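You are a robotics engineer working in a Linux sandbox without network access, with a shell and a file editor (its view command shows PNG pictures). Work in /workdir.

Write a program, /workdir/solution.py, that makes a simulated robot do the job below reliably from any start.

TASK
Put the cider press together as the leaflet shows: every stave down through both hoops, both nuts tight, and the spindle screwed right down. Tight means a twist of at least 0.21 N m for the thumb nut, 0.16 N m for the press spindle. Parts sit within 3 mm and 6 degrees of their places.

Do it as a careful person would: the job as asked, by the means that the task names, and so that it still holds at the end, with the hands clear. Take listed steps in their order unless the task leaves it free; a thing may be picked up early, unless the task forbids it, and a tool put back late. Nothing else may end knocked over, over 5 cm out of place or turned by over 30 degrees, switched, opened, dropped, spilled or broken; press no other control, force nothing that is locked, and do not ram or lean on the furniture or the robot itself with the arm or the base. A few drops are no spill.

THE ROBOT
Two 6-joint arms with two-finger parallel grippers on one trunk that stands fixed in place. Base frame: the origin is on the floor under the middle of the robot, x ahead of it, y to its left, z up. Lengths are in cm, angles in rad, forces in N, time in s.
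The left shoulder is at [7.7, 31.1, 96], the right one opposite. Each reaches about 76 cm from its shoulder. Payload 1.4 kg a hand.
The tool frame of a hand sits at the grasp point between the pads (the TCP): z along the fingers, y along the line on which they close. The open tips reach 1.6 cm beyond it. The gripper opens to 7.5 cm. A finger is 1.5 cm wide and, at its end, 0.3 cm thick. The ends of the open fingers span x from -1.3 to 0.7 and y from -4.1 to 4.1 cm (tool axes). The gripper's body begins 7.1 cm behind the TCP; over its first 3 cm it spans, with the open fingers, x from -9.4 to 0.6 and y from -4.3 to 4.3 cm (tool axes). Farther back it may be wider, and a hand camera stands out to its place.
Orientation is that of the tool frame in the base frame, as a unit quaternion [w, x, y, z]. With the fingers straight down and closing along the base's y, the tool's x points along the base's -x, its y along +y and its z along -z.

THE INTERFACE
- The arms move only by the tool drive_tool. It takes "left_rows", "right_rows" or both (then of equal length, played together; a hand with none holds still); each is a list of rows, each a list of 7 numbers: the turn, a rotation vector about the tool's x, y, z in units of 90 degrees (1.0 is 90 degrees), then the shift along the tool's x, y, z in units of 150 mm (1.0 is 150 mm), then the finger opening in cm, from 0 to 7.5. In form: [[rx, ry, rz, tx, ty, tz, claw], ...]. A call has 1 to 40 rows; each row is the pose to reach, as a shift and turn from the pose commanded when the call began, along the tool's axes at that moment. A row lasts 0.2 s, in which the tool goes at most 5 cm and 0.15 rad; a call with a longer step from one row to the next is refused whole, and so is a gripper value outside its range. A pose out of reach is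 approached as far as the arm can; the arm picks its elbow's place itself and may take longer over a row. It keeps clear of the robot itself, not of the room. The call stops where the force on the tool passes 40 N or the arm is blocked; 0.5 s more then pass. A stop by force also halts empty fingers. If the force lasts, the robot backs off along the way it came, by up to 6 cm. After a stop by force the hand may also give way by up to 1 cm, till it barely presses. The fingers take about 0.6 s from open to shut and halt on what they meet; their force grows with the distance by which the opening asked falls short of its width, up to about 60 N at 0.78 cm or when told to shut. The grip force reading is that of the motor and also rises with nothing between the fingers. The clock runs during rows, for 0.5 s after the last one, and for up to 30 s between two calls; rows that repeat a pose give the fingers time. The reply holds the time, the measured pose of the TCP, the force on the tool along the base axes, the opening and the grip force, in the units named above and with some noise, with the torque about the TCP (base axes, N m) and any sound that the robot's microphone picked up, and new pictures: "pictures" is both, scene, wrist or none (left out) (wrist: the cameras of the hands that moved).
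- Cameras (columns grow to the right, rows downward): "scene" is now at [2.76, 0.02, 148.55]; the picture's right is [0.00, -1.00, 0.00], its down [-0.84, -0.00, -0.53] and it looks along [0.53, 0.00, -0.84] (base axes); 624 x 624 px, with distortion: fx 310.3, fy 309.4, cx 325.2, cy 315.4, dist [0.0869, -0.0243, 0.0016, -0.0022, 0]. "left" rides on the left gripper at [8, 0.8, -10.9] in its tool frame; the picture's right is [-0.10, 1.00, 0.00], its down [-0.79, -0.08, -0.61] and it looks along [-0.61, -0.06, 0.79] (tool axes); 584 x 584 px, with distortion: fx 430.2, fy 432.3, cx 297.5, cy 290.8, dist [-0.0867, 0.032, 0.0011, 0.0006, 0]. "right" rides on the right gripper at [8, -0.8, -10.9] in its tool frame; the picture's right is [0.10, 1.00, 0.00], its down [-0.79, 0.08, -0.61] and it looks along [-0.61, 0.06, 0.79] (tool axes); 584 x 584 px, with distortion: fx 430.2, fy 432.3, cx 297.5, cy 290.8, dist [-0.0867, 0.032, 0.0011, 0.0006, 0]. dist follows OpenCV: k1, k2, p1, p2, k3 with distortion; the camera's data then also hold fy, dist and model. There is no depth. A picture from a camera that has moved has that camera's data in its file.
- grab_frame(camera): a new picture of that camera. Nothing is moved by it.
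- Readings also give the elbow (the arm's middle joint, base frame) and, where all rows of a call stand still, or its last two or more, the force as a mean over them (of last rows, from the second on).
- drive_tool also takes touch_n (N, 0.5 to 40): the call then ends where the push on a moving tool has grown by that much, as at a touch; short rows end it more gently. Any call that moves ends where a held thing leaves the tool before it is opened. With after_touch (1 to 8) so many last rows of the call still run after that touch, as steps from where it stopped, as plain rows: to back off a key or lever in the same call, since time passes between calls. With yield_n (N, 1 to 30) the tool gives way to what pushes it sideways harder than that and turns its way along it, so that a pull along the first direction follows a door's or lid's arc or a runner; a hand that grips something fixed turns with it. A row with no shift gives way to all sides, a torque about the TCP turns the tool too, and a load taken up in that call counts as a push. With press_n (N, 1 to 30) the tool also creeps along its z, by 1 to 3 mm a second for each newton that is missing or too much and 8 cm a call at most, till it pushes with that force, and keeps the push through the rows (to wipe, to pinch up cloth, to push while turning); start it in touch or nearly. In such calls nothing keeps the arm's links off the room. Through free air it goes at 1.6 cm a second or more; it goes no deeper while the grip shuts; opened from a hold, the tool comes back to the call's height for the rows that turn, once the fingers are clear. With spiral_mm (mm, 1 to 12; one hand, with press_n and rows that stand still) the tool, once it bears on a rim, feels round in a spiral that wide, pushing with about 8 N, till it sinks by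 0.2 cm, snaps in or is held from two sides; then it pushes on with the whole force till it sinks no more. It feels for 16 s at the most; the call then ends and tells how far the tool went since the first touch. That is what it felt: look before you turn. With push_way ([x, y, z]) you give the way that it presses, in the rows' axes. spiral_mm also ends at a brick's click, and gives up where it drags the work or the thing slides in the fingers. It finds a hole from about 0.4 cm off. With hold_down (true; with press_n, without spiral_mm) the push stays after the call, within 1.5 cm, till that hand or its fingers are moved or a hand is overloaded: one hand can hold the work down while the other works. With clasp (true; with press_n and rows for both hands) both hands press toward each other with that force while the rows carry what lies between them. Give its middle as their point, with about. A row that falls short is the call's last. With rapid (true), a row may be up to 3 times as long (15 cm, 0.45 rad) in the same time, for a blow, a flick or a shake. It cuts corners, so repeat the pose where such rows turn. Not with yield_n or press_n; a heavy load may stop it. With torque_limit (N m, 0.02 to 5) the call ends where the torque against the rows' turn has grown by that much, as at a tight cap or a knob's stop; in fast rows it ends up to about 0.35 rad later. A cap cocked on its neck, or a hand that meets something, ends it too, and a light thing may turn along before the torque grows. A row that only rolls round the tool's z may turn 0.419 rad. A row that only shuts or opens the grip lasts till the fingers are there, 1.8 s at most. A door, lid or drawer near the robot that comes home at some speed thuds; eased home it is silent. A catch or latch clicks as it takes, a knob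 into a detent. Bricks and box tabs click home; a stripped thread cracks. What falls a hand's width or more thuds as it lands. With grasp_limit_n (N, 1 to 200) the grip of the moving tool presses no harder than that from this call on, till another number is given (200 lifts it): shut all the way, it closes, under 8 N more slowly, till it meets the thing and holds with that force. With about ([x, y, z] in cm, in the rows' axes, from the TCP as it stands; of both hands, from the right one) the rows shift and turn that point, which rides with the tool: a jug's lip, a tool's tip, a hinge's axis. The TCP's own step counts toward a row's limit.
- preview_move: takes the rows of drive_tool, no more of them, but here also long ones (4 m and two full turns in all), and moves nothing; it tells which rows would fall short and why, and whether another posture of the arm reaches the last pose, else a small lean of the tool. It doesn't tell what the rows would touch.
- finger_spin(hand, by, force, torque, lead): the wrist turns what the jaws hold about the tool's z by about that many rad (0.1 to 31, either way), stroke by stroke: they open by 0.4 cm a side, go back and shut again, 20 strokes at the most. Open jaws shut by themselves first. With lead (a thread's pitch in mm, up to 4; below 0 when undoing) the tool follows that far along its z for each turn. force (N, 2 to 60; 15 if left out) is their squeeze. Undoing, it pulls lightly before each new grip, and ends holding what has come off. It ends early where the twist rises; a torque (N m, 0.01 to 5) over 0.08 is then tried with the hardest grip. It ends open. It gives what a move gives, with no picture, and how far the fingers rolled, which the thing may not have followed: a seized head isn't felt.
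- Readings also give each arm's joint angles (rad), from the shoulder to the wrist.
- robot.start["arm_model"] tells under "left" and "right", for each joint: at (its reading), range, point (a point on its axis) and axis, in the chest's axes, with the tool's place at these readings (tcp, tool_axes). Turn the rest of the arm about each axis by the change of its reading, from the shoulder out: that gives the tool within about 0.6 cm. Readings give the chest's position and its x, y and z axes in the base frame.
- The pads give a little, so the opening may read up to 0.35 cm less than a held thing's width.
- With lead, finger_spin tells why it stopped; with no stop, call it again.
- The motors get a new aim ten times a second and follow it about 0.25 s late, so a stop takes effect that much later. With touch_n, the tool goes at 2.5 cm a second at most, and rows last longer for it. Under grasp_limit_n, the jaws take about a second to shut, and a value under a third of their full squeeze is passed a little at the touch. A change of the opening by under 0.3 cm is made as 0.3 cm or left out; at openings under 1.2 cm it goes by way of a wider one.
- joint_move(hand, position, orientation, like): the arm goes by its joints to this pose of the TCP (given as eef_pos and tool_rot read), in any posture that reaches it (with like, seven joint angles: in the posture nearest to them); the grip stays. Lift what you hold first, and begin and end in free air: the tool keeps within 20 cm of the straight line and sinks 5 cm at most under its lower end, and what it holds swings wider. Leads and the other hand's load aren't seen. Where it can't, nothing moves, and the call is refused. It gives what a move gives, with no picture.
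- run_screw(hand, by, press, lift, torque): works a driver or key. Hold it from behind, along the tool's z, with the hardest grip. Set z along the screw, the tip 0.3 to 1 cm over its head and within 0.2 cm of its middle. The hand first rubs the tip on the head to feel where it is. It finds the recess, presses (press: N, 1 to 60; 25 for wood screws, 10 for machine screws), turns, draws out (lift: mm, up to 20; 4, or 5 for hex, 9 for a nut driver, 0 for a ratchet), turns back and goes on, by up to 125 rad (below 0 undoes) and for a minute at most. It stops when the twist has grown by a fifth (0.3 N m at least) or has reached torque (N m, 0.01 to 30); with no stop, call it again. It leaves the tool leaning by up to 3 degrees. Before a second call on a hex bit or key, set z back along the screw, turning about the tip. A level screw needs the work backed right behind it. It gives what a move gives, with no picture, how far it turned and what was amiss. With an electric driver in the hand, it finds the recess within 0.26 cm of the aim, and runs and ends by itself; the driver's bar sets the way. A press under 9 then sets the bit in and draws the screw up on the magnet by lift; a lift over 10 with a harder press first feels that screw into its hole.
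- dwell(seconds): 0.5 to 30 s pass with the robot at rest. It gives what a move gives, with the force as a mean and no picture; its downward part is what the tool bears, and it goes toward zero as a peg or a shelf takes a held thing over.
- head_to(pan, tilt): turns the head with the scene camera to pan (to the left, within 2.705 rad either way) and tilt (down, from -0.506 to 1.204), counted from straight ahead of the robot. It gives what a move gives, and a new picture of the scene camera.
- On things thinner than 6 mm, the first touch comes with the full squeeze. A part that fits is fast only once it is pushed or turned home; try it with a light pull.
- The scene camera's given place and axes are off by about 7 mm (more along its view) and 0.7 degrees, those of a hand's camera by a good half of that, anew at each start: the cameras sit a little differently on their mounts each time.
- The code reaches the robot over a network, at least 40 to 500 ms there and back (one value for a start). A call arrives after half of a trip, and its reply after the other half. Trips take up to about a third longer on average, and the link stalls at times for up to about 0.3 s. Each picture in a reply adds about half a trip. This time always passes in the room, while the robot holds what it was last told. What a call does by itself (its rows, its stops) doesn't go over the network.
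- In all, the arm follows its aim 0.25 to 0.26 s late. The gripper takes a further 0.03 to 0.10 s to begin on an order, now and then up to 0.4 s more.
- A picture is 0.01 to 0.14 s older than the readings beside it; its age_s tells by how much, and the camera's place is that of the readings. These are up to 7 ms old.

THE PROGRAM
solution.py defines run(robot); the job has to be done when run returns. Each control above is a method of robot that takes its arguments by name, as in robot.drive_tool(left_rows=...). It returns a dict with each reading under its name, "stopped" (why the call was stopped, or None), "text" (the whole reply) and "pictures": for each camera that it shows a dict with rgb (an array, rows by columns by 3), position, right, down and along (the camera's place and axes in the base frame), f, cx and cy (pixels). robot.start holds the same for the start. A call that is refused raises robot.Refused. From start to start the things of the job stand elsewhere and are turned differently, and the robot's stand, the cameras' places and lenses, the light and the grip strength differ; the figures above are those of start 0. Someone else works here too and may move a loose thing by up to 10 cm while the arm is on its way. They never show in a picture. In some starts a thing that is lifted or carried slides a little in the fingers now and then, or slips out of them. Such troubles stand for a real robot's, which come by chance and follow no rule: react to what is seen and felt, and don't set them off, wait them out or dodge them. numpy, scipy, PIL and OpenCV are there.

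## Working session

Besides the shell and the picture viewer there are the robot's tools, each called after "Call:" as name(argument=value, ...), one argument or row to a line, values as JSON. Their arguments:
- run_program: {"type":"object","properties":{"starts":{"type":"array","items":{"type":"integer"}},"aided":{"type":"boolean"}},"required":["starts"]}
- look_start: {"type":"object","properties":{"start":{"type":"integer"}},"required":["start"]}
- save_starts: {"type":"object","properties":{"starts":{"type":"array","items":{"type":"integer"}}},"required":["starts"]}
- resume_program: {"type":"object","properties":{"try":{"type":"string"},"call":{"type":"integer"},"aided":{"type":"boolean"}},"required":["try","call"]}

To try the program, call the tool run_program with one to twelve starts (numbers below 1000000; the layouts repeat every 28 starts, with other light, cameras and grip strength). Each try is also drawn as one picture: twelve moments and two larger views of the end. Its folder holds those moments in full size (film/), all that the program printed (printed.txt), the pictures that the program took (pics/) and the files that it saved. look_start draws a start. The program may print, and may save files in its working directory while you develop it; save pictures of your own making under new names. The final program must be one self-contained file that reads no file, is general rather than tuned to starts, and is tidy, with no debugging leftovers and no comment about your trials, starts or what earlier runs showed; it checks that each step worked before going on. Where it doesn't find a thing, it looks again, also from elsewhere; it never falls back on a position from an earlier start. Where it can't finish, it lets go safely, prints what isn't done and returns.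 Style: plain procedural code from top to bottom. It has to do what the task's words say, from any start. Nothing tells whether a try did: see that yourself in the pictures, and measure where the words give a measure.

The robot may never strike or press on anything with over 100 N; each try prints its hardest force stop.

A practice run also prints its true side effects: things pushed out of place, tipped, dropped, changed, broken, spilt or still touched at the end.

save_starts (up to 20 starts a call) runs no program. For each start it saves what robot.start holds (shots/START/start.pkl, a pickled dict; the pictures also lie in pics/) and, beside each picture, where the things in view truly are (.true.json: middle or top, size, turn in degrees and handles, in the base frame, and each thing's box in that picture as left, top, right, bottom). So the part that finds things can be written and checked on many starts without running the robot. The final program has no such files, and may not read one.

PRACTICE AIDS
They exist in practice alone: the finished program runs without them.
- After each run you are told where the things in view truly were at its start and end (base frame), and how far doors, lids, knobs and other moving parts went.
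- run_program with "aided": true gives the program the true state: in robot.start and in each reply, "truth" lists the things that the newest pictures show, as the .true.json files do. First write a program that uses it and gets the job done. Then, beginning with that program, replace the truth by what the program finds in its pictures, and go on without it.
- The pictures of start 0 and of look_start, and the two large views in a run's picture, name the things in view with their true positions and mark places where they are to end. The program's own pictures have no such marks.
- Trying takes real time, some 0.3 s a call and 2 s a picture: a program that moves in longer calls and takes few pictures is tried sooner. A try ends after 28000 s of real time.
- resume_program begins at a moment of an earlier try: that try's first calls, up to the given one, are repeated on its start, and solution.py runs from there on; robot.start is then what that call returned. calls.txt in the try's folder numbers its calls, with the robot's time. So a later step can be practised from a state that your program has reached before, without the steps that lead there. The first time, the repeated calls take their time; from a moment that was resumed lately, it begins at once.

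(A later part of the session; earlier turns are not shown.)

Call:
run_program(
  starts=[203,210,144,186,312,315,322,326,316,320,335,324],
  aided=true,
)

```text
start 203: the program ran to its end; ended at 2337 s after 1021 calls; force stops 0; side effects: none; picture: runs/036_start203/film.png
truly, at the start (base frame, cm): press pan middle [54.5, 2.9, 83.0], turned -25.0 degrees; hoop frame middle [67.9, -21.1, 77.1], turned 180.0 degrees; stave middle [48.1, 40.6, 79.1], turned -83.0 degrees; stave middle [48.6, 36.1, 79.1], turned -83.0 degrees; stave middle [49.2, 31.5, 79.1], turned -83.0 degrees; stave middle [49.7, 26.9, 79.1], turned -83.0 degrees; stave middle [50.2, 22.3, 79.1], turned -83.0 degrees; stave middle [53.2, 41.2, 79.1], turned -83.0 degrees; stave middle [53.8, 36.7, 79.1], turned -83.0 degrees; stave middle [54.3, 32.1, 79.1], turned -83.0 degrees; stave middle [54.9, 27.5, 79.1], turned -83.0 degrees; stave middle [55.4, 23.0, 79.1], turned -83.0 degrees; wooden plunger middle [48.6, -17.3, 79.2], turned -84.0 degrees; crossbeam middle [68.0, 39.3, 75.1], turned -44.0 degrees; spacer sleeve middle [45.7, -37.1, 76.8], turned 109.0 degrees; spacer sleeve middle [63.9, -35.7, 76.8], turned 26.0 degrees
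truly, at the end (base frame, cm): press pan middle [54.1, 6.8, 83.0], turned 1.0 degrees; hoop frame middle [54.1, 8.3, 80.1], turned -179.0 degrees; stave middle [55.7, 3.5, 81.5], turned -162.0 degrees; stave middle [58.2, 5.4, 81.5], turned -126.0 degrees; stave middle [55.6, 13.0, 81.5], turned -17.0 degrees; stave middle [49.1, 8.2, 81.5], turned -90.0 degrees; stave middle [50.0, 11.1, 81.5], turned -126.0 degrees; stave middle [58.2, 11.2, 81.5], turned -53.0 degrees; stave middle [59.1, 8.3, 81.5], turned -90.0 degrees; stave middle [50.1, 5.2, 81.5], turned -53.0 degrees; stave middle [52.5, 13.0, 81.5], turned 19.0 degrees; stave middle [52.6, 3.5, 81.5], turned -17.0 degrees; wooden plunger middle [54.1, 8.2, 82.2], turned -83.0 degrees; crossbeam middle [54.0, 8.3, 89.9], turned 0.0 degrees; spacer sleeve middle [62.5, 8.2, 86.0], turned 109.0 degrees; spacer sleeve middle [45.5, 8.1, 86.0], turned 56.0 degrees
Trouble: I cannot reach to put in the spindle
Trouble: I cannot reach to put in the spindle
Trouble: I cannot reach to put in the spindle
Trouble: I cannot reach to put in the spindle
Trouble: I cannot reach to put in the spindle
Not done: spindle not in place, spindle not tight

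start 210: the program ran to its end; ended at 2107 s after 986 calls; force stops 1, the hardest at 40 N; side effects: none; picture: runs/036_start210/film.png
truly, at the start (base frame, cm): press pan middle [58.9, -12.4, 83.0], turned 1.0 degrees; hoop frame middle [67.9, -52.5, 77.1], turned -97.0 degrees; stave middle [48.7, 21.9, 79.1], turned -93.0 degrees; stave middle [48.5, 17.3, 79.1], turned -93.0 degrees; stave middle [48.3, 12.7, 79.1], turned -93.0 degrees; stave middle [48.1, 8.1, 79.1], turned -93.0 degrees; stave middle [47.8, 3.6, 79.1], turned -93.0 degrees; stave middle [53.9, 21.7, 79.1], turned -93.0 degrees; stave middle [53.7, 17.1, 79.1], turned -93.0 degrees; stave middle [53.5, 12.5, 79.1], turned -93.0 degrees; stave middle [53.3, 7.9, 79.1], turned -93.0 degrees; stave middle [53.0, 3.3, 79.1], turned -93.0 degrees; wooden plunger middle [48.1, -33.8, 79.2], turned -15.0 degrees; crossbeam middle [68.9, 25.1, 75.1], turned 95.0 degrees; spacer sleeve middle [51.4, -46.5, 76.8], turned -1.0 degrees; thumb nut middle [44.1, -57.3, 74.8], turned -113.0 degrees
truly, at the end (base frame, cm): press pan middle [52.8, -13.7, 83.0], turned -5.0 degrees; hoop frame middle [53.0, -12.4, 80.1], turned -5.0 degrees; stave middle [55.0, -7.8, 81.5], turned -23.0 degrees; stave middle [48.7, -14.9, 81.5], turned -59.0 degrees; stave middle [58.0, -12.8, 81.5], turned -95.0 degrees; stave middle [51.0, -16.9, 81.5], turned -23.0 degrees; stave middle [54.1, -17.2, 81.5], turned -167.0 degrees; stave middle [49.3, -9.1, 81.5], turned -131.0 degrees; stave middle [57.3, -9.8, 81.5], turned -59.0 degrees; stave middle [48.0, -11.9, 81.5], turned -95.0 degrees; stave middle [56.8, -15.7, 81.5], turned -131.0 degrees; stave middle [51.9, -7.5, 81.5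], turned -167.0 degrees; wooden plunger middle [52.9, -12.3, 82.2], turned 70.0 degrees; crossbeam middle [53.0, -12.4, 89.9], turned 175.0 degrees; spacer sleeve middle [44.5, -11.6, 86.0], turned -37.0 degrees; spacer sleeve middle [61.5, -13.1, 86.0], turned 157.0 degrees
The press is put together.

start 144: the program ran to its end; ended at 1890 s after 937 calls; force stops 0; side effects: none; picture: runs/036_start144/film.png
truly, at the start (base frame, cm): press pan middle [64.9, -1.3, 83.0], turned -88.0 degrees; hoop frame middle [65.2, -25.3, 77.1], turned -102.0 degrees; stave middle [46.5, 34.9, 79.1], turned -87.0 degrees; stave middle [46.7, 30.3, 79.1], turned -87.0 degrees; stave middle [47.0, 25.7, 79.1], turned -87.0 degrees; stave middle [47.2, 21.1, 79.1], turned -87.0 degrees; stave middle [47.5, 16.5, 79.1], turned -87.0 degrees; stave middle [51.7, 35.2, 79.1], turned -87.0 degrees; stave middle [51.9, 30.6, 79.1], turned -87.0 degrees; stave middle [52.2, 26.0, 79.1], turned -87.0 degrees; stave middle [52.4, 21.4, 79.1], turned -87.0 degrees; stave middle [52.7, 16.8, 79.1], turned -87.0 degrees; wooden plunger middle [44.9, -11.3, 79.2], turned -39.0 degrees; crossbeam middle [72.4, 40.6, 75.1], turned -70.0 degrees; spacer sleeve middle [79.6, -13.2, 76.8], turned -77.0 degrees; spacer sleeve middle [42.3, -26.8, 76.8], turned 47.0 degrees
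truly, at the end (base frame, cm): press pan middle [48.3, -1.3, 83.0], turned -91.0 degrees; hoop frame middle [49.8, -1.4, 80.1], turned -90.0 degrees; stave middle [46.8, -5.4, 81.5], turned 144.0 degrees; stave middle [46.9, 2.7, 81.5], turned -144.0 degrees; stave middle [54.5, 0.2, 81.5], turned -72.0 degrees; stave middle [49.7, -6.4, 81.5], turned -1.0 degrees; stave middle [52.7, 2.7, 81.5], turned -36.0 degrees; stave middle [52.7, -5.4, 81.5], turned -144.0 degrees; stave middle [54.5, -2.9, 81.5], turned -108.0 degrees; stave middle [45.0, -2.9, 81.5], turned -72.0 degrees; stave middle [45.0, 0.2, 81.5], turned -108.0 degrees; stave middle [49.8, 3.7, 81.5], turned 0.0 degrees; wooden plunger middle [49.7, -1.4, 82.2], turned 96.0 degrees; crossbeam middle [49.6, -1.3, 89.9], turned -91.0 degrees; spacer sleeve middle [49.6, -9.8, 86.0], turned -109.0 degrees; spacer sleeve middle [49.8, 7.2, 86.0], turned 135.0 degrees
Looking again: the beam has slipped out
The press is put together.

start 186: the program ran to its end; ended at 1868 s after 906 calls; force stops 0; side effects: none; picture: runs/036_start186/film.png
truly, at the start (base frame, cm): press pan middle [54.1, -2.8, 83.0], turned 175.0 degrees; hoop frame middle [68.8, -38.6, 77.1], turned -84.0 degrees; stave middle [47.2, 31.0, 79.1], turned -94.0 degrees; stave middle [46.9, 26.4, 79.1], turned -94.0 degrees; stave middle [46.6, 21.8, 79.1], turned -94.0 degrees; stave middle [46.3, 17.2, 79.1], turned -94.0 degrees; stave middle [45.9, 12.6, 79.1], turned -94.0 degrees; stave middle [52.3, 30.6, 79.1], turned -94.0 degrees; stave middle [52.0, 26.1, 79.1], turned -94.0 degrees; stave middle [51.7, 21.5, 79.1], turned -94.0 degrees; stave middle [51.4, 16.9, 79.1], turned -94.0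 degrees; stave middle [51.1, 12.3, 79.1], turned -94.0 degrees; wooden plunger middle [47.8, -23.1, 79.2], turned -17.0 degrees; crossbeam middle [75.5, 30.3, 75.1], turned -143.0 degrees; spacer sleeve middle [70.9, -15.6, 76.8], turned 98.0 degrees; spacer sleeve middle [42.1, -33.3, 76.8], turned 147.0 degrees
truly, at the end (base frame, cm): press pan middle [54.1, -2.8, 83.0], turned 175.0 degrees; hoop frame middle [54.1, -4.2, 80.1], turned -5.0 degrees; stave middle [52.1, -8.9, 81.5], turned 158.0 degrees; stave middle [55.2, -9.1, 81.5], turned -167.0 degrees; stave middle [59.0, -4.6, 81.5], turned -95.0 degrees; stave middle [58.4, -1.6, 81.5], turned -59.0 degrees; stave middle [49.8, -6.8, 81.5], turned -59.0 degrees; stave middle [50.3, -1.0, 81.5], turned -130.0 degrees; stave middle [57.9, -7.5, 81.5], turned -131.0 degrees; stave middle [56.0, 0.4, 81.5], turned -22.0 degrees; stave middle [52.9, 0.6, 81.5], turned 13.0 degrees; stave middle [49.1, -3.8, 81.5], turned -95.0 degrees; wooden plunger middle [53.9, -4.2, 82.2], turned -96.0 degrees; crossbeam middle [54.0, -4.2, 89.9], turned 176.0 degrees; spacer sleeve middle [45.6, -3.5, 86.0], turned 56.0 degrees; spacer sleeve middle [62.5, -5.0, 86.0], turned 128.0 degrees
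The press is put together.

start 312: the program ran to its end; ended at 2539 s after 1033 calls; force stops 0; side effects: none; picture: runs/036_start312/film.png
truly, at the start (base frame, cm): press pan middle [64.9, -1.3, 83.0], turned -88.0 degrees; hoop frame middle [65.2, -25.3, 77.1], turned -102.0 degrees; stave middle [46.5, 34.9, 79.1], turned -87.0 degrees; stave middle [46.7, 30.3, 79.1], turned -87.0 degrees; stave middle [47.0, 25.7, 79.1], turned -87.0 degrees; stave middle [47.2, 21.1, 79.1], turned -87.0 degrees; stave middle [47.5, 16.5, 79.1], turned -87.0 degrees; stave middle [51.7, 35.2, 79.1], turned -87.0 degrees; stave middle [51.9, 30.6, 79.1], turned -87.0 degrees; stave middle [52.2, 26.0, 79.1], turned -87.0 degrees; stave middle [52.4, 21.4, 79.1], turned -87.0 degrees; stave middle [52.7, 16.8, 79.1], turned -87.0 degrees; wooden plunger middle [44.9, -11.3, 79.2], turned -39.0 degrees; crossbeam middle [72.4, 40.6, 75.1], turned -70.0 degrees; spacer sleeve middle [79.6, -13.2, 76.8], turned -77.0 degrees; spacer sleeve middle [42.3, -26.8, 76.8], turned 47.0 degrees
truly, at the end (base frame, cm): press pan middle [50.6, -0.7, 83.0], turned -96.0 degrees; hoop frame middle [52.0, -0.9, 80.1], turned -97.0 degrees; stave middle [47.5, 1.2, 81.5], turned -114.0 degrees; stave middle [56.8, 0.1, 81.5], turned -78.0 degrees; stave middle [52.6, 4.1, 81.5], turned -7.0 degrees; stave middle [55.4, 2.8, 81.5], turned -42.0 degrees; stave middle [51.4, -5.9, 81.5], turned -6.0 degrees; stave middle [47.1, -1.9, 81.5], turned -78.0 degrees; stave middle [54.4, -5.2, 81.5], turned -152.0 degrees; stave middle [56.5, -2.9, 81.5], turned -115.0 degrees; stave middle [48.6, -4.5, 81.5], turned -42.0 degrees; stave middle [49.5, 3.5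, 81.5], turned 30.0 degrees; wooden plunger middle [52.0, -0.8, 82.2], turned -61.0 degrees; crossbeam middle [52.0, -0.7, 89.9], turned 83.0 degrees; spacer sleeve middle [51.1, -9.2, 86.0], turned -144.0 degrees; spacer sleeve middle [53.0, 7.6, 86.0], turned 54.0 degrees
Looking again: the beam has slipped out
The press is put together.

start 315: the program ran to its end; ended at 2599 s after 1004 calls; force stops 1, the hardest at 40 N; side effects: none; picture: runs/036_start315/film.png
truly, at the start (base frame, cm): press pan middle [54.5, 2.9, 83.0], turned -25.0 degrees; hoop frame middle [67.9, -21.1, 77.1], turned 180.0 degrees; stave middle [48.1, 40.6, 79.1], turned -83.0 degrees; stave middle [48.6, 36.1, 79.1], turned -83.0 degrees; stave middle [49.2, 31.5, 79.1], turned -83.0 degrees; stave middle [49.7, 26.9, 79.1], turned -83.0 degrees; stave middle [50.2, 22.3, 79.1], turned -83.0 degrees; stave middle [53.2, 41.2, 79.1], turned -83.0 degrees; stave middle [53.8, 36.7, 79.1], turned -83.0 degrees; stave middle [54.3, 32.1, 79.1], turned -83.0 degrees; stave middle [54.9, 27.5, 79.1], turned -83.0 degrees; stave middle [55.4, 23.0, 79.1], turned -83.0 degrees; wooden plunger middle [48.6, -17.3, 79.2], turned -84.0 degrees; crossbeam middle [68.0, 39.3, 75.1], turned -44.0 degrees; spacer sleeve middle [45.7, -37.1, 76.8], turned 109.0 degrees; spacer sleeve middle [63.9, -35.7, 76.8], turned 26.0 degrees
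truly, at the end (base frame, cm): press pan middle [54.5, 7.1, 83.0], turned 4.0 degrees; hoop frame middle [54.5, 8.5, 80.1], turned -176.0 degrees; stave middle [49.5, 8.2, 81.5], turned 94.0 degrees; stave middle [56.3, 3.9, 81.5], turned -158.0 degrees; stave middle [53.3, 3.7, 81.5], turned -14.0 degrees; stave middle [50.3, 11.2, 81.5], turned -121.0 degrees; stave middle [58.7, 5.9, 81.5], turned -122.0 degrees; stave middle [58.4, 11.7, 81.5], turned -51.0 degrees; stave middle [59.5, 8.9, 81.5], turned 94.0 degrees; stave middle [50.6, 5.3, 81.5], turned -50.0 degrees; stave middle [52.7, 13.1, 81.5], turned 22.0 degrees; stave middle [55.7, 13.4, 81.5], turned -14.0 degrees; wooden plunger middle [54.4, 8.6, 82.2], turned -79.0 degrees; crossbeam middle [54.4, 8.5, 89.9], turned 4.0 degrees; spacer sleeve middle [62.9, 9.0, 86.0], turned 128.0 degrees; spacer sleeve middle [45.9, 8.0, 86.0], turned 45.0 degrees
Trouble: I cannot reach to put in the spindle
Trouble: I cannot reach to put in the spindle
Trouble: I cannot reach to put in the spindle
Trouble: I cannot reach to put in the spindle
Trouble: I cannot reach to put in the spindle
Not done: spindle not in place, spindle not tight

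start 322: the program ran to its end; ended at 2230 s after 1001 calls; force stops 0; side effects: none; picture: runs/036_start322/film.png
truly, at the start (base frame, cm): press pan middle [58.9, -12.4, 83.0], turned 1.0 degrees; hoop frame middle [67.9, -52.5, 77.1], turned -97.0 degrees; stave middle [48.7, 21.9, 79.1], turned -93.0 degrees; stave middle [48.5, 17.3, 79.1], turned -93.0 degrees; stave middle [48.3, 12.7, 79.1], turned -93.0 degrees; stave middle [48.1, 8.1, 79.1], turned -93.0 degrees; stave middle [47.8, 3.6, 79.1], turned -93.0 degrees; stave middle [53.9, 21.7, 79.1], turned -93.0 degrees; stave middle [53.7, 17.1, 79.1], turned -93.0 degrees; stave middle [53.5, 12.5, 79.1], turned -93.0 degrees; stave middle [53.3, 7.9, 79.1], turned -93.0 degrees; stave middle [53.0, 3.3, 79.1], turned -93.0 degrees; wooden plunger middle [48.1, -33.8, 79.2], turned -15.0 degrees; crossbeam middle [68.9, 25.1, 75.1], turned 95.0 degrees; spacer sleeve middle [51.4, -46.5, 76.8], turned -1.0 degrees; spacer sleeve middle [64.3, -38.7, 76.8], turned 88.0 degrees
truly, at the end (base frame, cm): press pan middle [53.3, -12.6, 83.0], turned 5.0 degrees; hoop frame middle [53.3, -11.2, 80.1], turned -175.0 degrees; stave middle [57.1, -8.0, 81.5], turned -50.0 degrees; stave middle [57.5, -13.8, 81.5], turned -121.0 degrees; stave middle [49.5, -14.4, 81.5], turned -49.0 degrees; stave middle [52.1, -16.1, 81.5], turned 167.0 degrees; stave middle [58.3, -10.8, 81.5], turned -85.0 degrees; stave middle [48.3, -11.6, 81.5], turned -86.0 degrees; stave middle [55.2, -15.8, 81.5], turned -157.0 degrees; stave middle [51.4, -6.6, 81.5], turned -158.0 degrees; stave middle [54.4, -6.4, 81.5], turned -13.0 degrees; stave middle [49.0, -8.7, 81.5], turned -121.0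 degrees; wooden plunger middle [53.2, -11.4, 82.2], turned 81.0 degrees; crossbeam middle [53.2, -11.1, 89.9], turned -176.0 degrees; spacer sleeve middle [44.8, -11.9, 86.0], turned 79.0 degrees; spacer sleeve middle [61.7, -10.5, 86.0], turned 79.0 degrees
The press is put together.

start 326: the program ran to its end; ended at 1666 s after 888 calls; force stops 0; side effects: none; picture: runs/036_start326/film.png
truly, at the start (base frame, cm): press pan middle [54.1, -2.8, 83.0], turned 175.0 degrees; hoop frame middle [68.8, -38.6, 77.1], turned -84.0 degrees; stave middle [47.2, 31.0, 79.1], turned -94.0 degrees; stave middle [46.9, 26.4, 79.1], turned -94.0 degrees; stave middle [46.6, 21.8, 79.1], turned -94.0 degrees; stave middle [46.3, 17.2, 79.1], turned -94.0 degrees; stave middle [45.9, 12.6, 79.1], turned -94.0 degrees; stave middle [52.3, 30.6, 79.1], turned -94.0 degrees; stave middle [52.0, 26.1, 79.1], turned -94.0 degrees; stave middle [51.7, 21.5, 79.1], turned -94.0 degrees; stave middle [51.4, 16.9, 79.1], turned -94.0 degrees; stave middle [51.1, 12.3, 79.1], turned -94.0 degrees; wooden plunger middle [47.8, -23.1, 79.2], turned -17.0 degrees; crossbeam middle [75.5, 30.3, 75.1], turned -143.0 degrees; spacer sleeve middle [70.9, -15.6, 76.8], turned 98.0 degrees; spacer sleeve middle [42.1, -33.3, 76.8], turned 147.0 degrees
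truly, at the end (base frame, cm): press pan middle [54.1, -2.8, 83.0], turned 175.0 degrees; hoop frame middle [54.0, -4.2, 80.1], turned -5.0 degrees; stave middle [52.9, 0.6, 81.5], turned -166.0 degrees; stave middle [50.2, -1.0, 81.5], turned -130.0 degrees; stave middle [59.0, -4.6, 81.5], turned -95.0 degrees; stave middle [58.3, -1.6, 81.5], turned -59.0 degrees; stave middle [49.8, -6.8, 81.5], turned -59.0 degrees; stave middle [57.8, -7.5, 81.5], turned -131.0 degrees; stave middle [55.2, -9.1, 81.5], turned -167.0 degrees; stave middle [56.0, 0.4, 81.5], turned -22.0 degrees; stave middle [52.1, -8.8, 81.5], turned -23.0 degrees; stave middle [49.0, -3.8, 81.5], turned -95.0 degrees; wooden plunger middle [54.0, -4.2, 82.2], turned 69.0 degrees; crossbeam middle [54.1, -4.3, 89.9], turned 175.0 degrees; spacer sleeve middle [45.6, -3.5, 86.0], turned 79.0 degrees; spacer sleeve middle [62.6, -5.0, 86.0], turned 154.0 degrees
The press is put together.

start 316: the program ran to its end; ended at 1232 s after 448 calls; force stops 0; side effects: none; picture: runs/036_start316/film.png
truly, at the start (base frame, cm): press pan middle [68.6, 1.2, 83.0], turned 83.0 degrees; hoop frame middle [57.9, -22.2, 77.1], turned -175.0 degrees; stave middle [47.3, 41.5, 79.1], turned -86.0 degrees; stave middle [47.6, 36.9, 79.1], turned -86.0 degrees; stave middle [48.0, 32.3, 79.1], turned -86.0 degrees; stave middle [48.3, 27.8, 79.1], turned -86.0 degrees; stave middle [48.6, 23.2, 79.1], turned -86.0 degrees; stave middle [52.5, 41.9, 79.1], turned -86.0 degrees; stave middle [52.8, 37.3, 79.1], turned -86.0 degrees; stave middle [53.1, 32.7, 79.1], turned -86.0 degrees; stave middle [53.5, 28.1, 79.1], turned -86.0 degrees; stave middle [53.8, 23.5,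 79.1], turned -86.0 degrees; wooden plunger middle [49.8, 13.3, 79.2], turned -74.0 degrees; crossbeam middle [68.3, 36.9, 75.1], turned -17.0 degrees; spacer sleeve middle [40.5, -28.5, 76.8], turned 95.0 degrees; thumb nut middle [50.0, -36.5, 74.8], turned 65.0 degrees
truly, at the end (base frame, cm): press pan middle [68.6, 1.2, 83.0], turned 83.0 degrees; hoop frame middle [57.9, -22.2, 77.1], turned -175.0 degrees; stave middle [47.3, 41.5, 79.1], turned -86.0 degrees; stave middle [47.6, 36.9, 79.1], turned -86.0 degrees; stave middle [48.0, 32.3, 79.1], turned -86.0 degrees; stave middle [48.3, 27.8, 79.1], turned -86.0 degrees; stave middle [48.6, 23.2, 79.1], turned -86.0 degrees; stave middle [52.5, 41.9, 79.1], turned -86.0 degrees; stave middle [52.8, 37.3, 79.1], turned -86.0 degrees; stave middle [53.1, 32.7, 79.1], turned -86.0 degrees; stave middle [53.5, 28.1, 79.1], turned -86.0 degrees; stave middle [53.8, 23.5, 79.1], turned -86.0 degrees; wooden plunger middle [56.3, 50.0, 79.2], turned -82.0 degrees; crossbeam middle [68.3, 36.9, 75.1], turned -17.0 degrees; spacer sleeve middle [40.5, -28.5, 76.8], turned 95.0 degrees; spacer sleeve middle [72.4, -26.8, 76.8], turned 134.0 degrees
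Trouble: I cannot find the sleeve
Trouble: I cannot find the sleeve
Trouble: I cannot find the sleeve
Trouble: I cannot find the sleeve
Trouble: I cannot find the sleeve
Trouble: I cannot find the sleeve
Not done: stave not in place, stave not in place, stave not in place, stave not in place, stave not in place, stave not in place, stave not in place, stave not in place, stave not in place, stave not in place, hoop not in place, beam not in place, plunger not in place, spindle not in place, sleeve not in place, sleeve not in place, nut not in place, nut not in place, spindle not tight, nut not tight, nut not tight

start 320: the program ran to its end; ended at 1594 s after 775 calls; force stops 0; side effects: none; picture: runs/036_start320/film.png
truly, at the start (base frame, cm): press pan middle [47.6, 22.0, 83.0], turned -179.0 degrees; hoop frame middle [65.5, -11.2, 77.1], turned 100.0 degrees; stave middle [39.9, 55.6, 79.1], turned -90.0 degrees; stave middle [39.8, 51.0, 79.1], turned -90.0 degrees; stave middle [39.8, 46.4, 79.1], turned -90.0 degrees; stave middle [39.8, 41.8, 79.1], turned -90.0 degrees; stave middle [39.7, 37.2, 79.1], turned -90.0 degrees; stave middle [45.1, 55.6, 79.1], turned -90.0 degrees; stave middle [45.0, 51.0, 79.1], turned -90.0 degrees; stave middle [45.0, 46.4, 79.1], turned -90.0 degrees; stave middle [45.0, 41.8, 79.1], turned -90.0 degrees; stave middle [44.9, 37.2, 79.1], turned -90.0 degrees; wooden plunger middle [49.8, 5.5, 79.2], turned 16.0 degrees; crossbeam middle [65.6, 52.0, 75.1], turned -152.0 degrees; spacer sleeve middle [38.3, -24.7, 76.8], turned -22.0 degrees; spacer sleeve middle [52.5, -6.5, 76.8], turned -39.0 degrees
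truly, at the end (base frame, cm): press pan middle [47.6, 22.0, 83.0], turned -179.0 degrees; hoop frame middle [47.7, 20.5, 80.1], turned -179.0 degrees; stave middle [51.6, 23.5, 81.5], turned 127.0 degrees; stave middle [49.3, 15.8, 81.5], turned -160.0 degrees; stave middle [51.8, 17.7, 81.5], turned -124.0 degrees; stave middle [42.7, 20.4, 81.5], turned -89.0 degrees; stave middle [52.6, 20.7, 81.5], turned -89.0 degrees; stave middle [43.5, 23.4, 81.5], turned -124.0 degrees; stave middle [49.1, 25.3, 81.5], turned 163.0 degrees; stave middle [43.7, 17.5, 81.5], turned 127.0 degrees; stave middle [46.0, 25.3, 81.5], turned -160.0 degrees; stave middle [46.2, 15.8, 81.5], turned 163.0 degrees; wooden plunger middle [47.5, 20.7, 82.2], turned 151.0 degrees; crossbeam middle [47.7, 20.6, 89.9], turned -178.0 degrees; spacer sleeve middle [39.1, 20.4, 86.0], turned -6.0 degrees; spacer sleeve middle [56.1, 20.8, 86.0], turned 38.0 degrees
The press is put together.

start 335: the program ran to its end; ended at 1685 s after 835 calls; force stops 0; side effects: none; picture: runs/036_start335/film.png
truly, at the start (base frame, cm): press pan middle [52.3, 8.3, 83.0], turned 74.0 degrees; hoop frame middle [63.6, -16.8, 77.1], turned 178.0 degrees; stave middle [44.7, 46.9, 79.1], turned -80.0 degrees; stave middle [45.5, 42.4, 79.1], turned -80.0 degrees; stave middle [46.4, 37.8, 79.1], turned -80.0 degrees; stave middle [47.2, 33.3, 79.1], turned -80.0 degrees; stave middle [48.0, 28.8, 79.1], turned -80.0 degrees; stave middle [49.8, 47.8, 79.1], turned -80.0 degrees; stave middle [50.7, 43.3, 79.1], turned -80.0 degrees; stave middle [51.5, 38.8, 79.1], turned -80.0 degrees; stave middle [52.3, 34.2, 79.1], turned -80.0 degrees; stave middle [53.1, 29.7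, 79.1], turned -80.0 degrees; wooden plunger middle [46.3, -15.9, 79.2], turned 64.0 degrees; crossbeam middle [71.3, 45.1, 75.1], turned 19.0 degrees; spacer sleeve middle [42.3, -32.8, 76.8], turned -44.0 degrees; spacer sleeve middle [63.8, -34.6, 76.8], turned 79.0 degrees
truly, at the end (base frame, cm): press pan middle [48.7, 7.6, 83.0], turned 91.0 degrees; hoop frame middle [47.4, 7.6, 80.1], turned -89.0 degrees; stave middle [47.2, 12.6, 81.5], turned -178.0 degrees; stave middle [50.4, 3.6, 81.5], turned -143.0 degrees; stave middle [52.1, 6.2, 81.5], turned -107.0 degrees; stave middle [47.5, 2.6, 81.5], turned 1.0 degrees; stave middle [42.7, 6.0, 81.5], turned -71.0 degrees; stave middle [44.5, 3.5, 81.5], turned 146.0 degrees; stave middle [44.3, 11.6, 81.5], turned -142.0 degrees; stave middle [42.6, 9.0, 81.5], turned -107.0 degrees; stave middle [50.2, 11.8, 81.5], turned -35.0 degrees; stave middle [52.1, 9.3, 81.5], turned -71.0 degrees; wooden plunger middle [47.2, 7.6, 82.2], turned 94.0 degrees; crossbeam middle [47.2, 7.6, 89.9], turned -89.0 degrees; spacer sleeve middle [47.6, -1.0, 86.0], turned -91.0 degrees; spacer sleeve middle [47.1, 16.0, 86.0], turned 170.0 degrees
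The press is put together.

start 324: the program ran to its end; ended at 1877 s after 799 calls; force stops 0; side effects: none; picture: runs/036_start324/film.png
truly, at the start (base frame, cm): press pan middle [50.2, -0.7, 83.0], turned -74.0 degrees; hoop frame middle [63.6, -28.0, 77.1], turned -56.0 degrees; stave middle [47.3, 36.8, 79.1], turned -86.0 degrees; stave middle [47.6, 32.3, 79.1], turned -86.0 degrees; stave middle [47.9, 27.7, 79.1], turned -86.0 degrees; stave middle [48.2, 23.1, 79.1], turned -86.0 degrees; stave middle [48.4, 18.5, 79.1], turned -86.0 degrees; stave middle [52.5, 37.2, 79.1], turned -86.0 degrees; stave middle [52.8, 32.6, 79.1], turned -86.0 degrees; stave middle [53.1, 28.0, 79.1], turned -86.0 degrees; stave middle [53.4, 23.4, 79.1], turned -86.0 degrees; stave middle [53.6, 18.8, 79.1], turned -86.0 degrees; wooden plunger middle [44.0, -20.9, 79.2], turned 79.0 degrees; crossbeam middle [75.1, 32.9, 75.1], turned 42.0 degrees; spacer sleeve middle [45.9, -49.5, 76.8], turned 123.0 degrees; spacer sleeve middle [40.0, -32.2, 76.8], turned -2.0 degrees
truly, at the end (base frame, cm): press pan middle [45.8, 0.8, 83.0], turned -82.0 degrees; hoop frame middle [47.1, 0.9, 80.1], turned -82.0 degrees; stave middle [52.1, 0.0, 81.5], turned -100.0 degrees; stave middle [44.8, -3.5, 81.5], turned 151.0 degrees; stave middle [46.5, 5.8, 81.5], turned 8.0 degrees; stave middle [47.8, -4.0, 81.5], turned 8.0 degrees; stave middle [50.6, -2.7, 81.5], turned -136.0 degrees; stave middle [49.5, 5.3, 81.5], turned 152.0 degrees; stave middle [43.7, 4.5, 81.5], turned -136.0 degrees; stave middle [42.6, -1.3, 81.5], turned -64.0 degrees; stave middle [51.7, 3.1, 81.5], turned -64.0 degrees; stave middle [42.3, 1.8, 81.5],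 turned -100.0 degrees; wooden plunger middle [47.1, 1.0, 82.2], turned -167.0 degrees; crossbeam middle [47.2, 1.0, 89.9], turned 98.0 degrees; spacer sleeve middle [46.1, 9.4, 86.0], turned 146.0 degrees; spacer sleeve middle [48.4, -7.5, 86.0], turned 5.0 degrees
Looking again: the nut has slipped out
The press is put together.
```

```bash
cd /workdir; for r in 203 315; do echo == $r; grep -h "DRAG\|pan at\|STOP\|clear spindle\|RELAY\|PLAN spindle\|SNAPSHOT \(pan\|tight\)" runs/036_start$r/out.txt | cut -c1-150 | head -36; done
```

```text
== 203
[39 63] DRAGS 0 16.86 ((-8.50 [-0.78 -2.90]) (8.50 [0.00 9.00])) 11.31 ()
[39 63] clear spindle True 0 0
[39 63] DRAG -8.50 [0.78 -2.90 0.00] (left 0.02)
[55 120] pan at [57.80 1.56 73.94] [-0.24 -0.22 -0.08 -0.01 0.01 -0.02] 17.70
[55 120] DRAG 8.50 [1.50 2.60 0.00] (left 0.02)
[72 161] pan at [58.73 2.83 73.91] [-0.01 -0.35 -0.04 0.00 0.00 0.01] 17.44
[72 161] DRAG 8.50 [-1.55 5.80 0.00] (left 0.02)
[88 198] pan at [57.48 7.15 73.95] [0.35 -0.49 0.02 0.00 -0.00 0.05] 13.34
[88 198] DRAG -8.50 [-1.50 2.60 0.00] (left 0.02)
[105 239] pan at [55.50 8.29 73.97] [-0.10 -0.49 0.01 -0.00 0.00 -0.04] 11.04
[105 239] SNAPSHOT pan call 105 real 496 cpu 85
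[352 697] RELAY stave left 0.27 [55.38 36.78 74.60] [51.35 -5.11 74.00]
[366 746] RELAY stave right -0.21 [51.30 -5.06 74.00] [56.48 -38.58 75.15]
[827 1701] SNAPSHOT tight call 827 real 3142 cpu 284
[827 1701] RELAY spindle left 0.14 [72.58 17.61 76.29] [54.90 -11.86 76.29]
[873 1845] SNAPSHOT pan call 873 real 3346 cpu 370
[873 1845] SNAPSHOT tight call 873 real 3347 cpu 370
[910 1968] SNAPSHOT pan call 910 real 3519 cpu 450
[910 1968] SNAPSHOT tight call 910 real 3520 cpu 451
[947 2091] SNAPSHOT pan call 947 real 3697 cpu 529
[947 2091] SNAPSHOT tight call 947 real 3697 cpu 530
[984 2215] SNAPSHOT pan call 984 real 3877 cpu 610
[984 2215] SNAPSHOT tight call 984 real 3878 cpu 611
== 315
[43 66] DRAGS 0 14.38 ((8.50 [3.00 5.20]) (-8.50 [-4.24 -4.24])) 8.56 ()
[43 66] clear spindle True 0 0
[43 66] DRAG -8.50 [0.78 -2.90 0.00] (left 0.02)
[50 105] STOP (left) stopped in row 8 (left hand): the force on the tool passed its limit at 40 N (the readings are from after the stop); the commande
[59 122] pan at [55.02 4.01 73.88] [0.09 0.39 -0.12 -0.00 -0.00 -0.01] 14.01
[59 122] DRAG 8.50 [0.00 9.00 0.00] (left 0.02)
[76 164] pan at [54.31 9.34 73.90] [0.26 -0.59 0.00 -0.00 -0.00 0.04] 9.14
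[76 164] SNAPSHOT pan call 76 real 404 cpu 64
[353 650] RELAY stave left 0.16 [53.30 37.50 74.57] [51.51 -4.94 74.00]
[520 937] RELAY nut right 0.64 [51.05 -36.07 74.00] [52.49 -16.18 74.00]
[814 1566] SNAPSHOT tight call 814 real 2855 cpu 241
[814 1566] RELAY spindle left 0.20 [72.22 22.16 76.29] [51.73 -14.21 76.29]
[856 1778] SNAPSHOT pan call 856 real 3188 cpu 408
[856 1778] SNAPSHOT tight call 856 real 3189 cpu 408
[893 1989] SNAPSHOT pan call 893 real 3509 cpu 582
[893 1989] SNAPSHOT tight call 893 real 3510 cpu 583
[930 2194] SNAPSHOT pan call 930 real 3831 cpu 752
[930 2194] SNAPSHOT tight call 930 real 3832 cpu 752
[967 2402] SNAPSHOT pan call 967 real 4132 cpu 922
[967 2402] SNAPSHOT tight call 967 real 4133 cpu 923
```

```bash
cd /workdir; grep -v "truth-b" runs/036_start316/out.txt | grep -v " spot \(lea\|pan\|rack\|hoop\|beam\|plun\|block\|spin\|nut\)" | cut -c1-170 | head -90
```

```text
[1 0] newkey taken 
[2 0] newkey left joints allow a turn about the tool's z of [2.094, -2.094]
[3 4] newkey right joints allow a turn about the tool's z of [2.094, -2.094]
[7 16]   see1 s lea:131/0.76 |u|=1.2
[7 16]     spot sleeve [72.69 -25.84 76.80] yaw 0 tilt 0 0.54 0.53  3.00 
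[7 16]     spot sleeve [60.85 -25.43 76.81] yaw -0 tilt 0 0.17 0.28  -0.85 
[7 16]     spot sleeve [41.87 -28.04 76.81] yaw -0 tilt 0 0.10 0.26  3.00 
[7 16]     spot sleeve [58.69 -1.90 76.80] yaw -0 tilt 0 0.01 0.05  -0.58 
[7 16]     spot sleeve [57.31 -24.31 76.80] yaw -0 tilt 0 0.03 0.15  -0.11 
[10 26]   see2 l lea:130/0.62 pan:359/0.51 rac:156/0.74 sta:57/0.45 sta:63/0.40 sta:46/0.46 sta:53/0.46 sta:42/0.54 sta:52/0.44 sta:46/0.50 sta:56/0.46 sta:60/0.44 sta:68
[10 26]     spot sleeve [59.03 6.38 76.81] yaw -0 tilt 0 0.07 0.09  -0.04 
[10 26]     spot sleeve [55.99 8.64 76.80] yaw -0 tilt 0 0.04 0.16  2.83 
[10 26]     spot sleeve [69.34 20.63 76.81] yaw -0 tilt 0 0.13 0.16  -0.19 
[10 26]     spot sleeve [90.47 28.78 76.81] yaw -0 tilt 0 0.07 0.05  -1.63 
[13 30]   see3 l lea:107/0.50 pan:332/0.49 rac:74/0.69 sta:42/0.50 sta:60/0.47 sta:51/0.51 sta:64/0.48 sta:11/0.30 sta:5/0.18 hoo:505/0.50 plu:106/0.64 blo:83/0.70 spi:57
[13 30]     spot sleeve [52.40 -21.50 76.80] yaw 0 tilt 0 0.17 0.17  -0.95 
[13 30]     spot sleeve [55.08 -25.58 76.79] yaw -0 tilt 0 0.12 0.25  -1.02 
[13 30]     spot sleeve [60.21 -16.70 76.81] yaw -0 tilt 0 0.15 0.26  -1.02 
[13 30]     spot sleeve [59.57 2.98 76.81] yaw 0 tilt 0 -0.03 0.02  -1.02 
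[13 30]     spot sleeve [60.24 7.85 76.81] yaw -0 tilt 0 0.00 0.02  -1.04 
[13 30]     spot sleeve [69.20 21.49 76.80] yaw 0 tilt 0 0.08 0.22  -0.41 
[13 30]     spot sleeve [56.06 -16.73 76.81] yaw -0 tilt 0 0.06 0.04  -0.96 
[17 36]   see4 l lea:85/0.65 rac:140/0.75 sta:52/0.50 sta:51/0.47 sta:56/0.47 sta:70/0.44 sta:41/0.45 sta:59/0.50 sta:36/0.44 sta:53/0.43 bea:122/0.64 blo:54/0.76 |u|=1.2
[17 36]     spot sleeve [89.60 28.90 76.81] yaw -0 tilt 0 0.14 0.00  -1.71 
[17 36]     spot sleeve [86.11 28.90 76.81] yaw -0 tilt 0 0.01 0.01  -1.21 
[20 40]   see5 l lea:0/0.00 |u|=0.0
[24 45]   see6 r lea:109/0.37 pan:355/0.47 hoo:1022/0.49 blo:2/0.41 spi:31/0.87 sle:26/0.50 nut:62/0.75 nut:61/0.71 |u|=1.9
[24 45]     spot sleeve [70.70 21.90 76.80] yaw 0 tilt 0 0.00 0.00  -1.05 
[24 45]     spot sleeve [58.42 -2.62 76.79] yaw -0 tilt 0 -0.06 0.06  -0.58 
[24 45]     spot sleeve [92.39 -12.39 76.80] yaw 0 tilt 0 0.05 0.00  -1.03 
[24 45]     spot sleeve [59.90 8.72 76.80] yaw -0 tilt 0 -0.02 0.12  -0.54 
[27 49]   see7 r lea:71/0.51 pan:343/0.46 rac:74/0.69 sta:34/0.22 sta:1/0.01 sta:38/0.27 sta:4/0.18 sta:35/0.26 sta:11/0.20 sta:28/0.26 sta:22/0.31 sta:26/0.39 hoo:1228/0
[27 49]     spot sleeve [60.73 -16.78 76.80] yaw 0 tilt 0 -0.00 0.09  -0.91 
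[27 49]     spot sleeve [62.29 -26.47 76.80] yaw 0 tilt 0 -0.09 0.02  -0.82 
[27 49]     spot sleeve [58.84 -2.56 76.81] yaw -0 tilt 0 0.01 0.04  -1.01 
[27 49]     spot sleeve [60.20 7.88 76.80] yaw -0 tilt 0 0.04 0.01  -0.97 
[27 49]     spot sleeve [55.35 -25.67 76.81] yaw -0 tilt 0 0.01 0.18  -0.95 
[27 49]     spot sleeve [58.98 3.08 76.79] yaw -0 tilt 0 -0.08 0.08  -0.40 
[31 56]   see8 r lea:0/0.00 hoo:525/0.48 sle:34/0.58 nut:61/0.72 nut:55/0.69 |u|=1.2
[31 56]     spot sleeve [52.50 -22.90 76.80] yaw 0 tilt 0 0.00 0.00  -0.92 
[31 56]     spot sleeve [62.24 -25.44 76.81] yaw 0 tilt 0 -0.02 0.00  -0.85 
[31 56]     spot sleeve [62.28 -21.68 76.80] yaw 0 tilt 0 0.00 0.07  -0.97 
[31 56]     spot sleeve [58.86 -26.45 76.81] yaw 0 tilt 0 -0.02 0.17  -0.94 
[34 59]   see9 r lea:0/0.00 |u|=0.0
[38 66]   see10 s lea:128/0.57 pan:229/0.43 rac:76/0.67 sta:25/0.42 sta:27/0.40 sta:26/0.37 sta:28/0.43 sta:26/0.35 sta:28/0.39 sta:28/0.29 sta:28/0.36 sta:29/0.37 sta:29
[38 66]     spot sleeve [58.75 -2.87 76.80] yaw -0 tilt 0 0.15 0.03  -0.94 
[38 66]     spot sleeve [60.12 8.34 76.80] yaw -0 tilt 0 0.12 0.04  -0.80 
[38 66]     spot sleeve [41.96 -28.76 76.80] yaw 0 tilt 0 0.08 0.23  3.00 
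[38 66]     spot sleeve [62.32 -23.29 76.81] yaw -0 tilt 0 -0.02 0.13  -0.93 
[38 66]     spot sleeve [60.75 -26.23 76.80] yaw -0 tilt 0 0.05 0.37  -1.01 
[39 69]   see11 s lea:159/0.52 pan:296/0.45 rac:120/0.71 sta:30/0.42 sta:33/0.41 sta:33/0.44 sta:36/0.44 sta:35/0.41 sta:37/0.43 sta:37/0.45 sta:39/0.43 sta:41/0.46 sta:4
[39 69]     spot sleeve [41.98 -28.83 76.80] yaw -0 tilt 0 0.11 0.19  3.00 
[39 69]     spot sleeve [58.11 -24.70 76.81] yaw -0 tilt 0 0.08 0.08  0.21 
[39 69]     spot sleeve [60.88 -26.11 76.81] yaw -0 tilt 0 0.05 0.28  -1.00 
[39 69]     spot sleeve [59.35 4.12 76.80] yaw -0 tilt 0 -0.00 0.03  -0.80 
[39 69]     spot sleeve [58.66 0.60 76.80] yaw -0 tilt 0 -0.00 0.06  -0.57 
[39 69]     spot sleeve [63.12 -21.16 76.81] yaw 0 tilt 0 0.06 0.21  -0.99 
[40 72]   see12 s lea:146/0.46 pan:261/0.46 rac:68/0.68 sta:19/0.47 sta:22/0.47 sta:22/0.42 sta:24/0.43 sta:22/0.38 sta:23/0.36 sta:21/0.24 sta:23/0.38 sta:22/0.41 sta:23
[40 72]     spot sleeve [41.94 -29.34 76.80] yaw -0 tilt 0 0.24 0.21  3.00 
[40 72]     spot sleeve [60.86 -26.41 76.81] yaw 0 tilt 0 0.04 0.30  -0.88 
[40 72]     spot sleeve [53.61 -22.42 76.81] yaw 0 tilt 0 0.01 0.33  -0.96 
[40 72]     spot sleeve [59.07 -16.99 76.81] yaw 0 tilt 0 0.04 0.30  -0.87 
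[40 72]     spot sleeve [57.59 -25.28 76.81] yaw 0 tilt 0 -0.01 0.18  -0.37 
[42 76]   see13 l lea:26/0.49 rac:152/0.71 sta:98/0.52 sta:105/0.42 sta:85/0.52 sta:92/0.40 sta:76/0.39 sta:70/0.36 sta:64/0.39 sta:36/0.31 sta:52/0.45 sta:14/0.32 bea:15
[42 76]   see14 l spi:56/0.31 |u|=0.2
[44 81]   see15 r lea:39/0.32 pan:172/0.48 hoo:1250/0.57 sle:9/0.44 nut:51/0.63 nut:23/0.64 |u|=1.0
[44 81]     spot sleeve [60.27 -26.90 76.81] yaw -0 tilt 0 -0.02 0.32  -0.89 
[44 81]     spot sleeve [57.91 -5.14 76.80] yaw 0 tilt 0 0.00 0.07  -0.62 
[46 84]   see16 r lea:45/0.50 hoo:498/0.49 sle:26/0.64 nut:70/0.66 nut:59/0.65 |u|=1.1
[46 84]     spot sleeve [62.34 -23.94 76.80] yaw -0 tilt 0 -0.09 0.05  -0.85 
[46 84]     spot sleeve [58.10 -26.70 76.80] yaw 0 tilt 0 -0.02 0.00  -0.93 
[46 84]     spot sleeve [72.80 -12.00 76.80] yaw 0 tilt 0 0.00 0.00  0.96 
[46 84]     spot sleeve [68.60 -20.40 76.80] yaw 0 tilt 0 -0.05 0.00  -0.06 
[49 93]   see17 r lea:40/0.30 pan:354/0.46 rac:115/0.68 sta:60/0.43 sta:37/0.32 sta:46/0.44 sta:13/0.19 sta:7/0.18 sta:17/0.14 sta:20/0.20 sta:21/0.36 bea:83/0.51 plu:148
[49 93]     spot sleeve [59.67 4.13 76.81] yaw 0 tilt 0 0.01 0.03  -1.11 
[49 93]     spot sleeve [69.25 20.31 76.80] yaw 0 tilt 0 0.01 0.07  -0.12 
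[49 93]     spot sleeve [59.98 9.71 76.80] yaw 0 tilt 0 -0.06 0.06  -0.73 
[51 98]   see18 l lea:53/0.41 pan:17/0.39 rac:153/0.72 sta:6/0.33 sta:45/0.48 sta:4/0.16 sta:47/0.44 sta:1/0.00 sta:50/0.50 sta:14/0.47 sta:53/0.54 sta:61/0.48 sta:56/0.4
[51 98]     spot sleeve [88.17 28.02 76.80] yaw 0 tilt 0 0.37 0.05  -2.35 
[51 98]     spot sleeve [91.11 26.80 76.80] yaw 0 tilt 0 0.25 0.05  -4.00 
[51 98]     spot sleeve [94.04 24.80 76.80] yaw 0 tilt 0 0.20 0.06  -3.95 
[51 98]     spot sleeve [85.31 29.06 76.81] yaw -0 tilt 0 0.16 0.09  -0.89 
[53 101]   see19 r lea:125/0.37 pan:370/0.46 rac:63/0.68 sta:18/0.30 sta:15/0.18 sta:15/0.16 sta:26/0.13 sta:17/0.20 hoo:1155/0.59 bea:34/0.59 plu:53/0.60 blo:48/0.50 spi
[53 101]     spot sleeve [60.95 -17.32 76.80] yaw 0 tilt 0 -0.00 0.09  -0.85 
[53 101]     spot sleeve [68.58 20.23 76.81] yaw 0 tilt 0 0.09 0.03  -0.15 
[53 101]     spot sleeve [64.57 13.79 76.81] yaw -0 tilt 0 0.08 0.11  -0.42 
[53 101]     spot sleeve [60.82 9.89 79.81] yaw -0 tilt 0 0.07 0.04  0.01 
[53 101]     spot sleeve [57.89 -4.97 76.80] yaw 0 tilt 0 -0.03 0.09  -0.55 
[53 101]     spot sleeve [61.08 -8.59 76.81] yaw 0 tilt 0 -0.03 0.04  -0.92 
[55 106]   see20 r lea:0/0.00 |u|=0.0
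```

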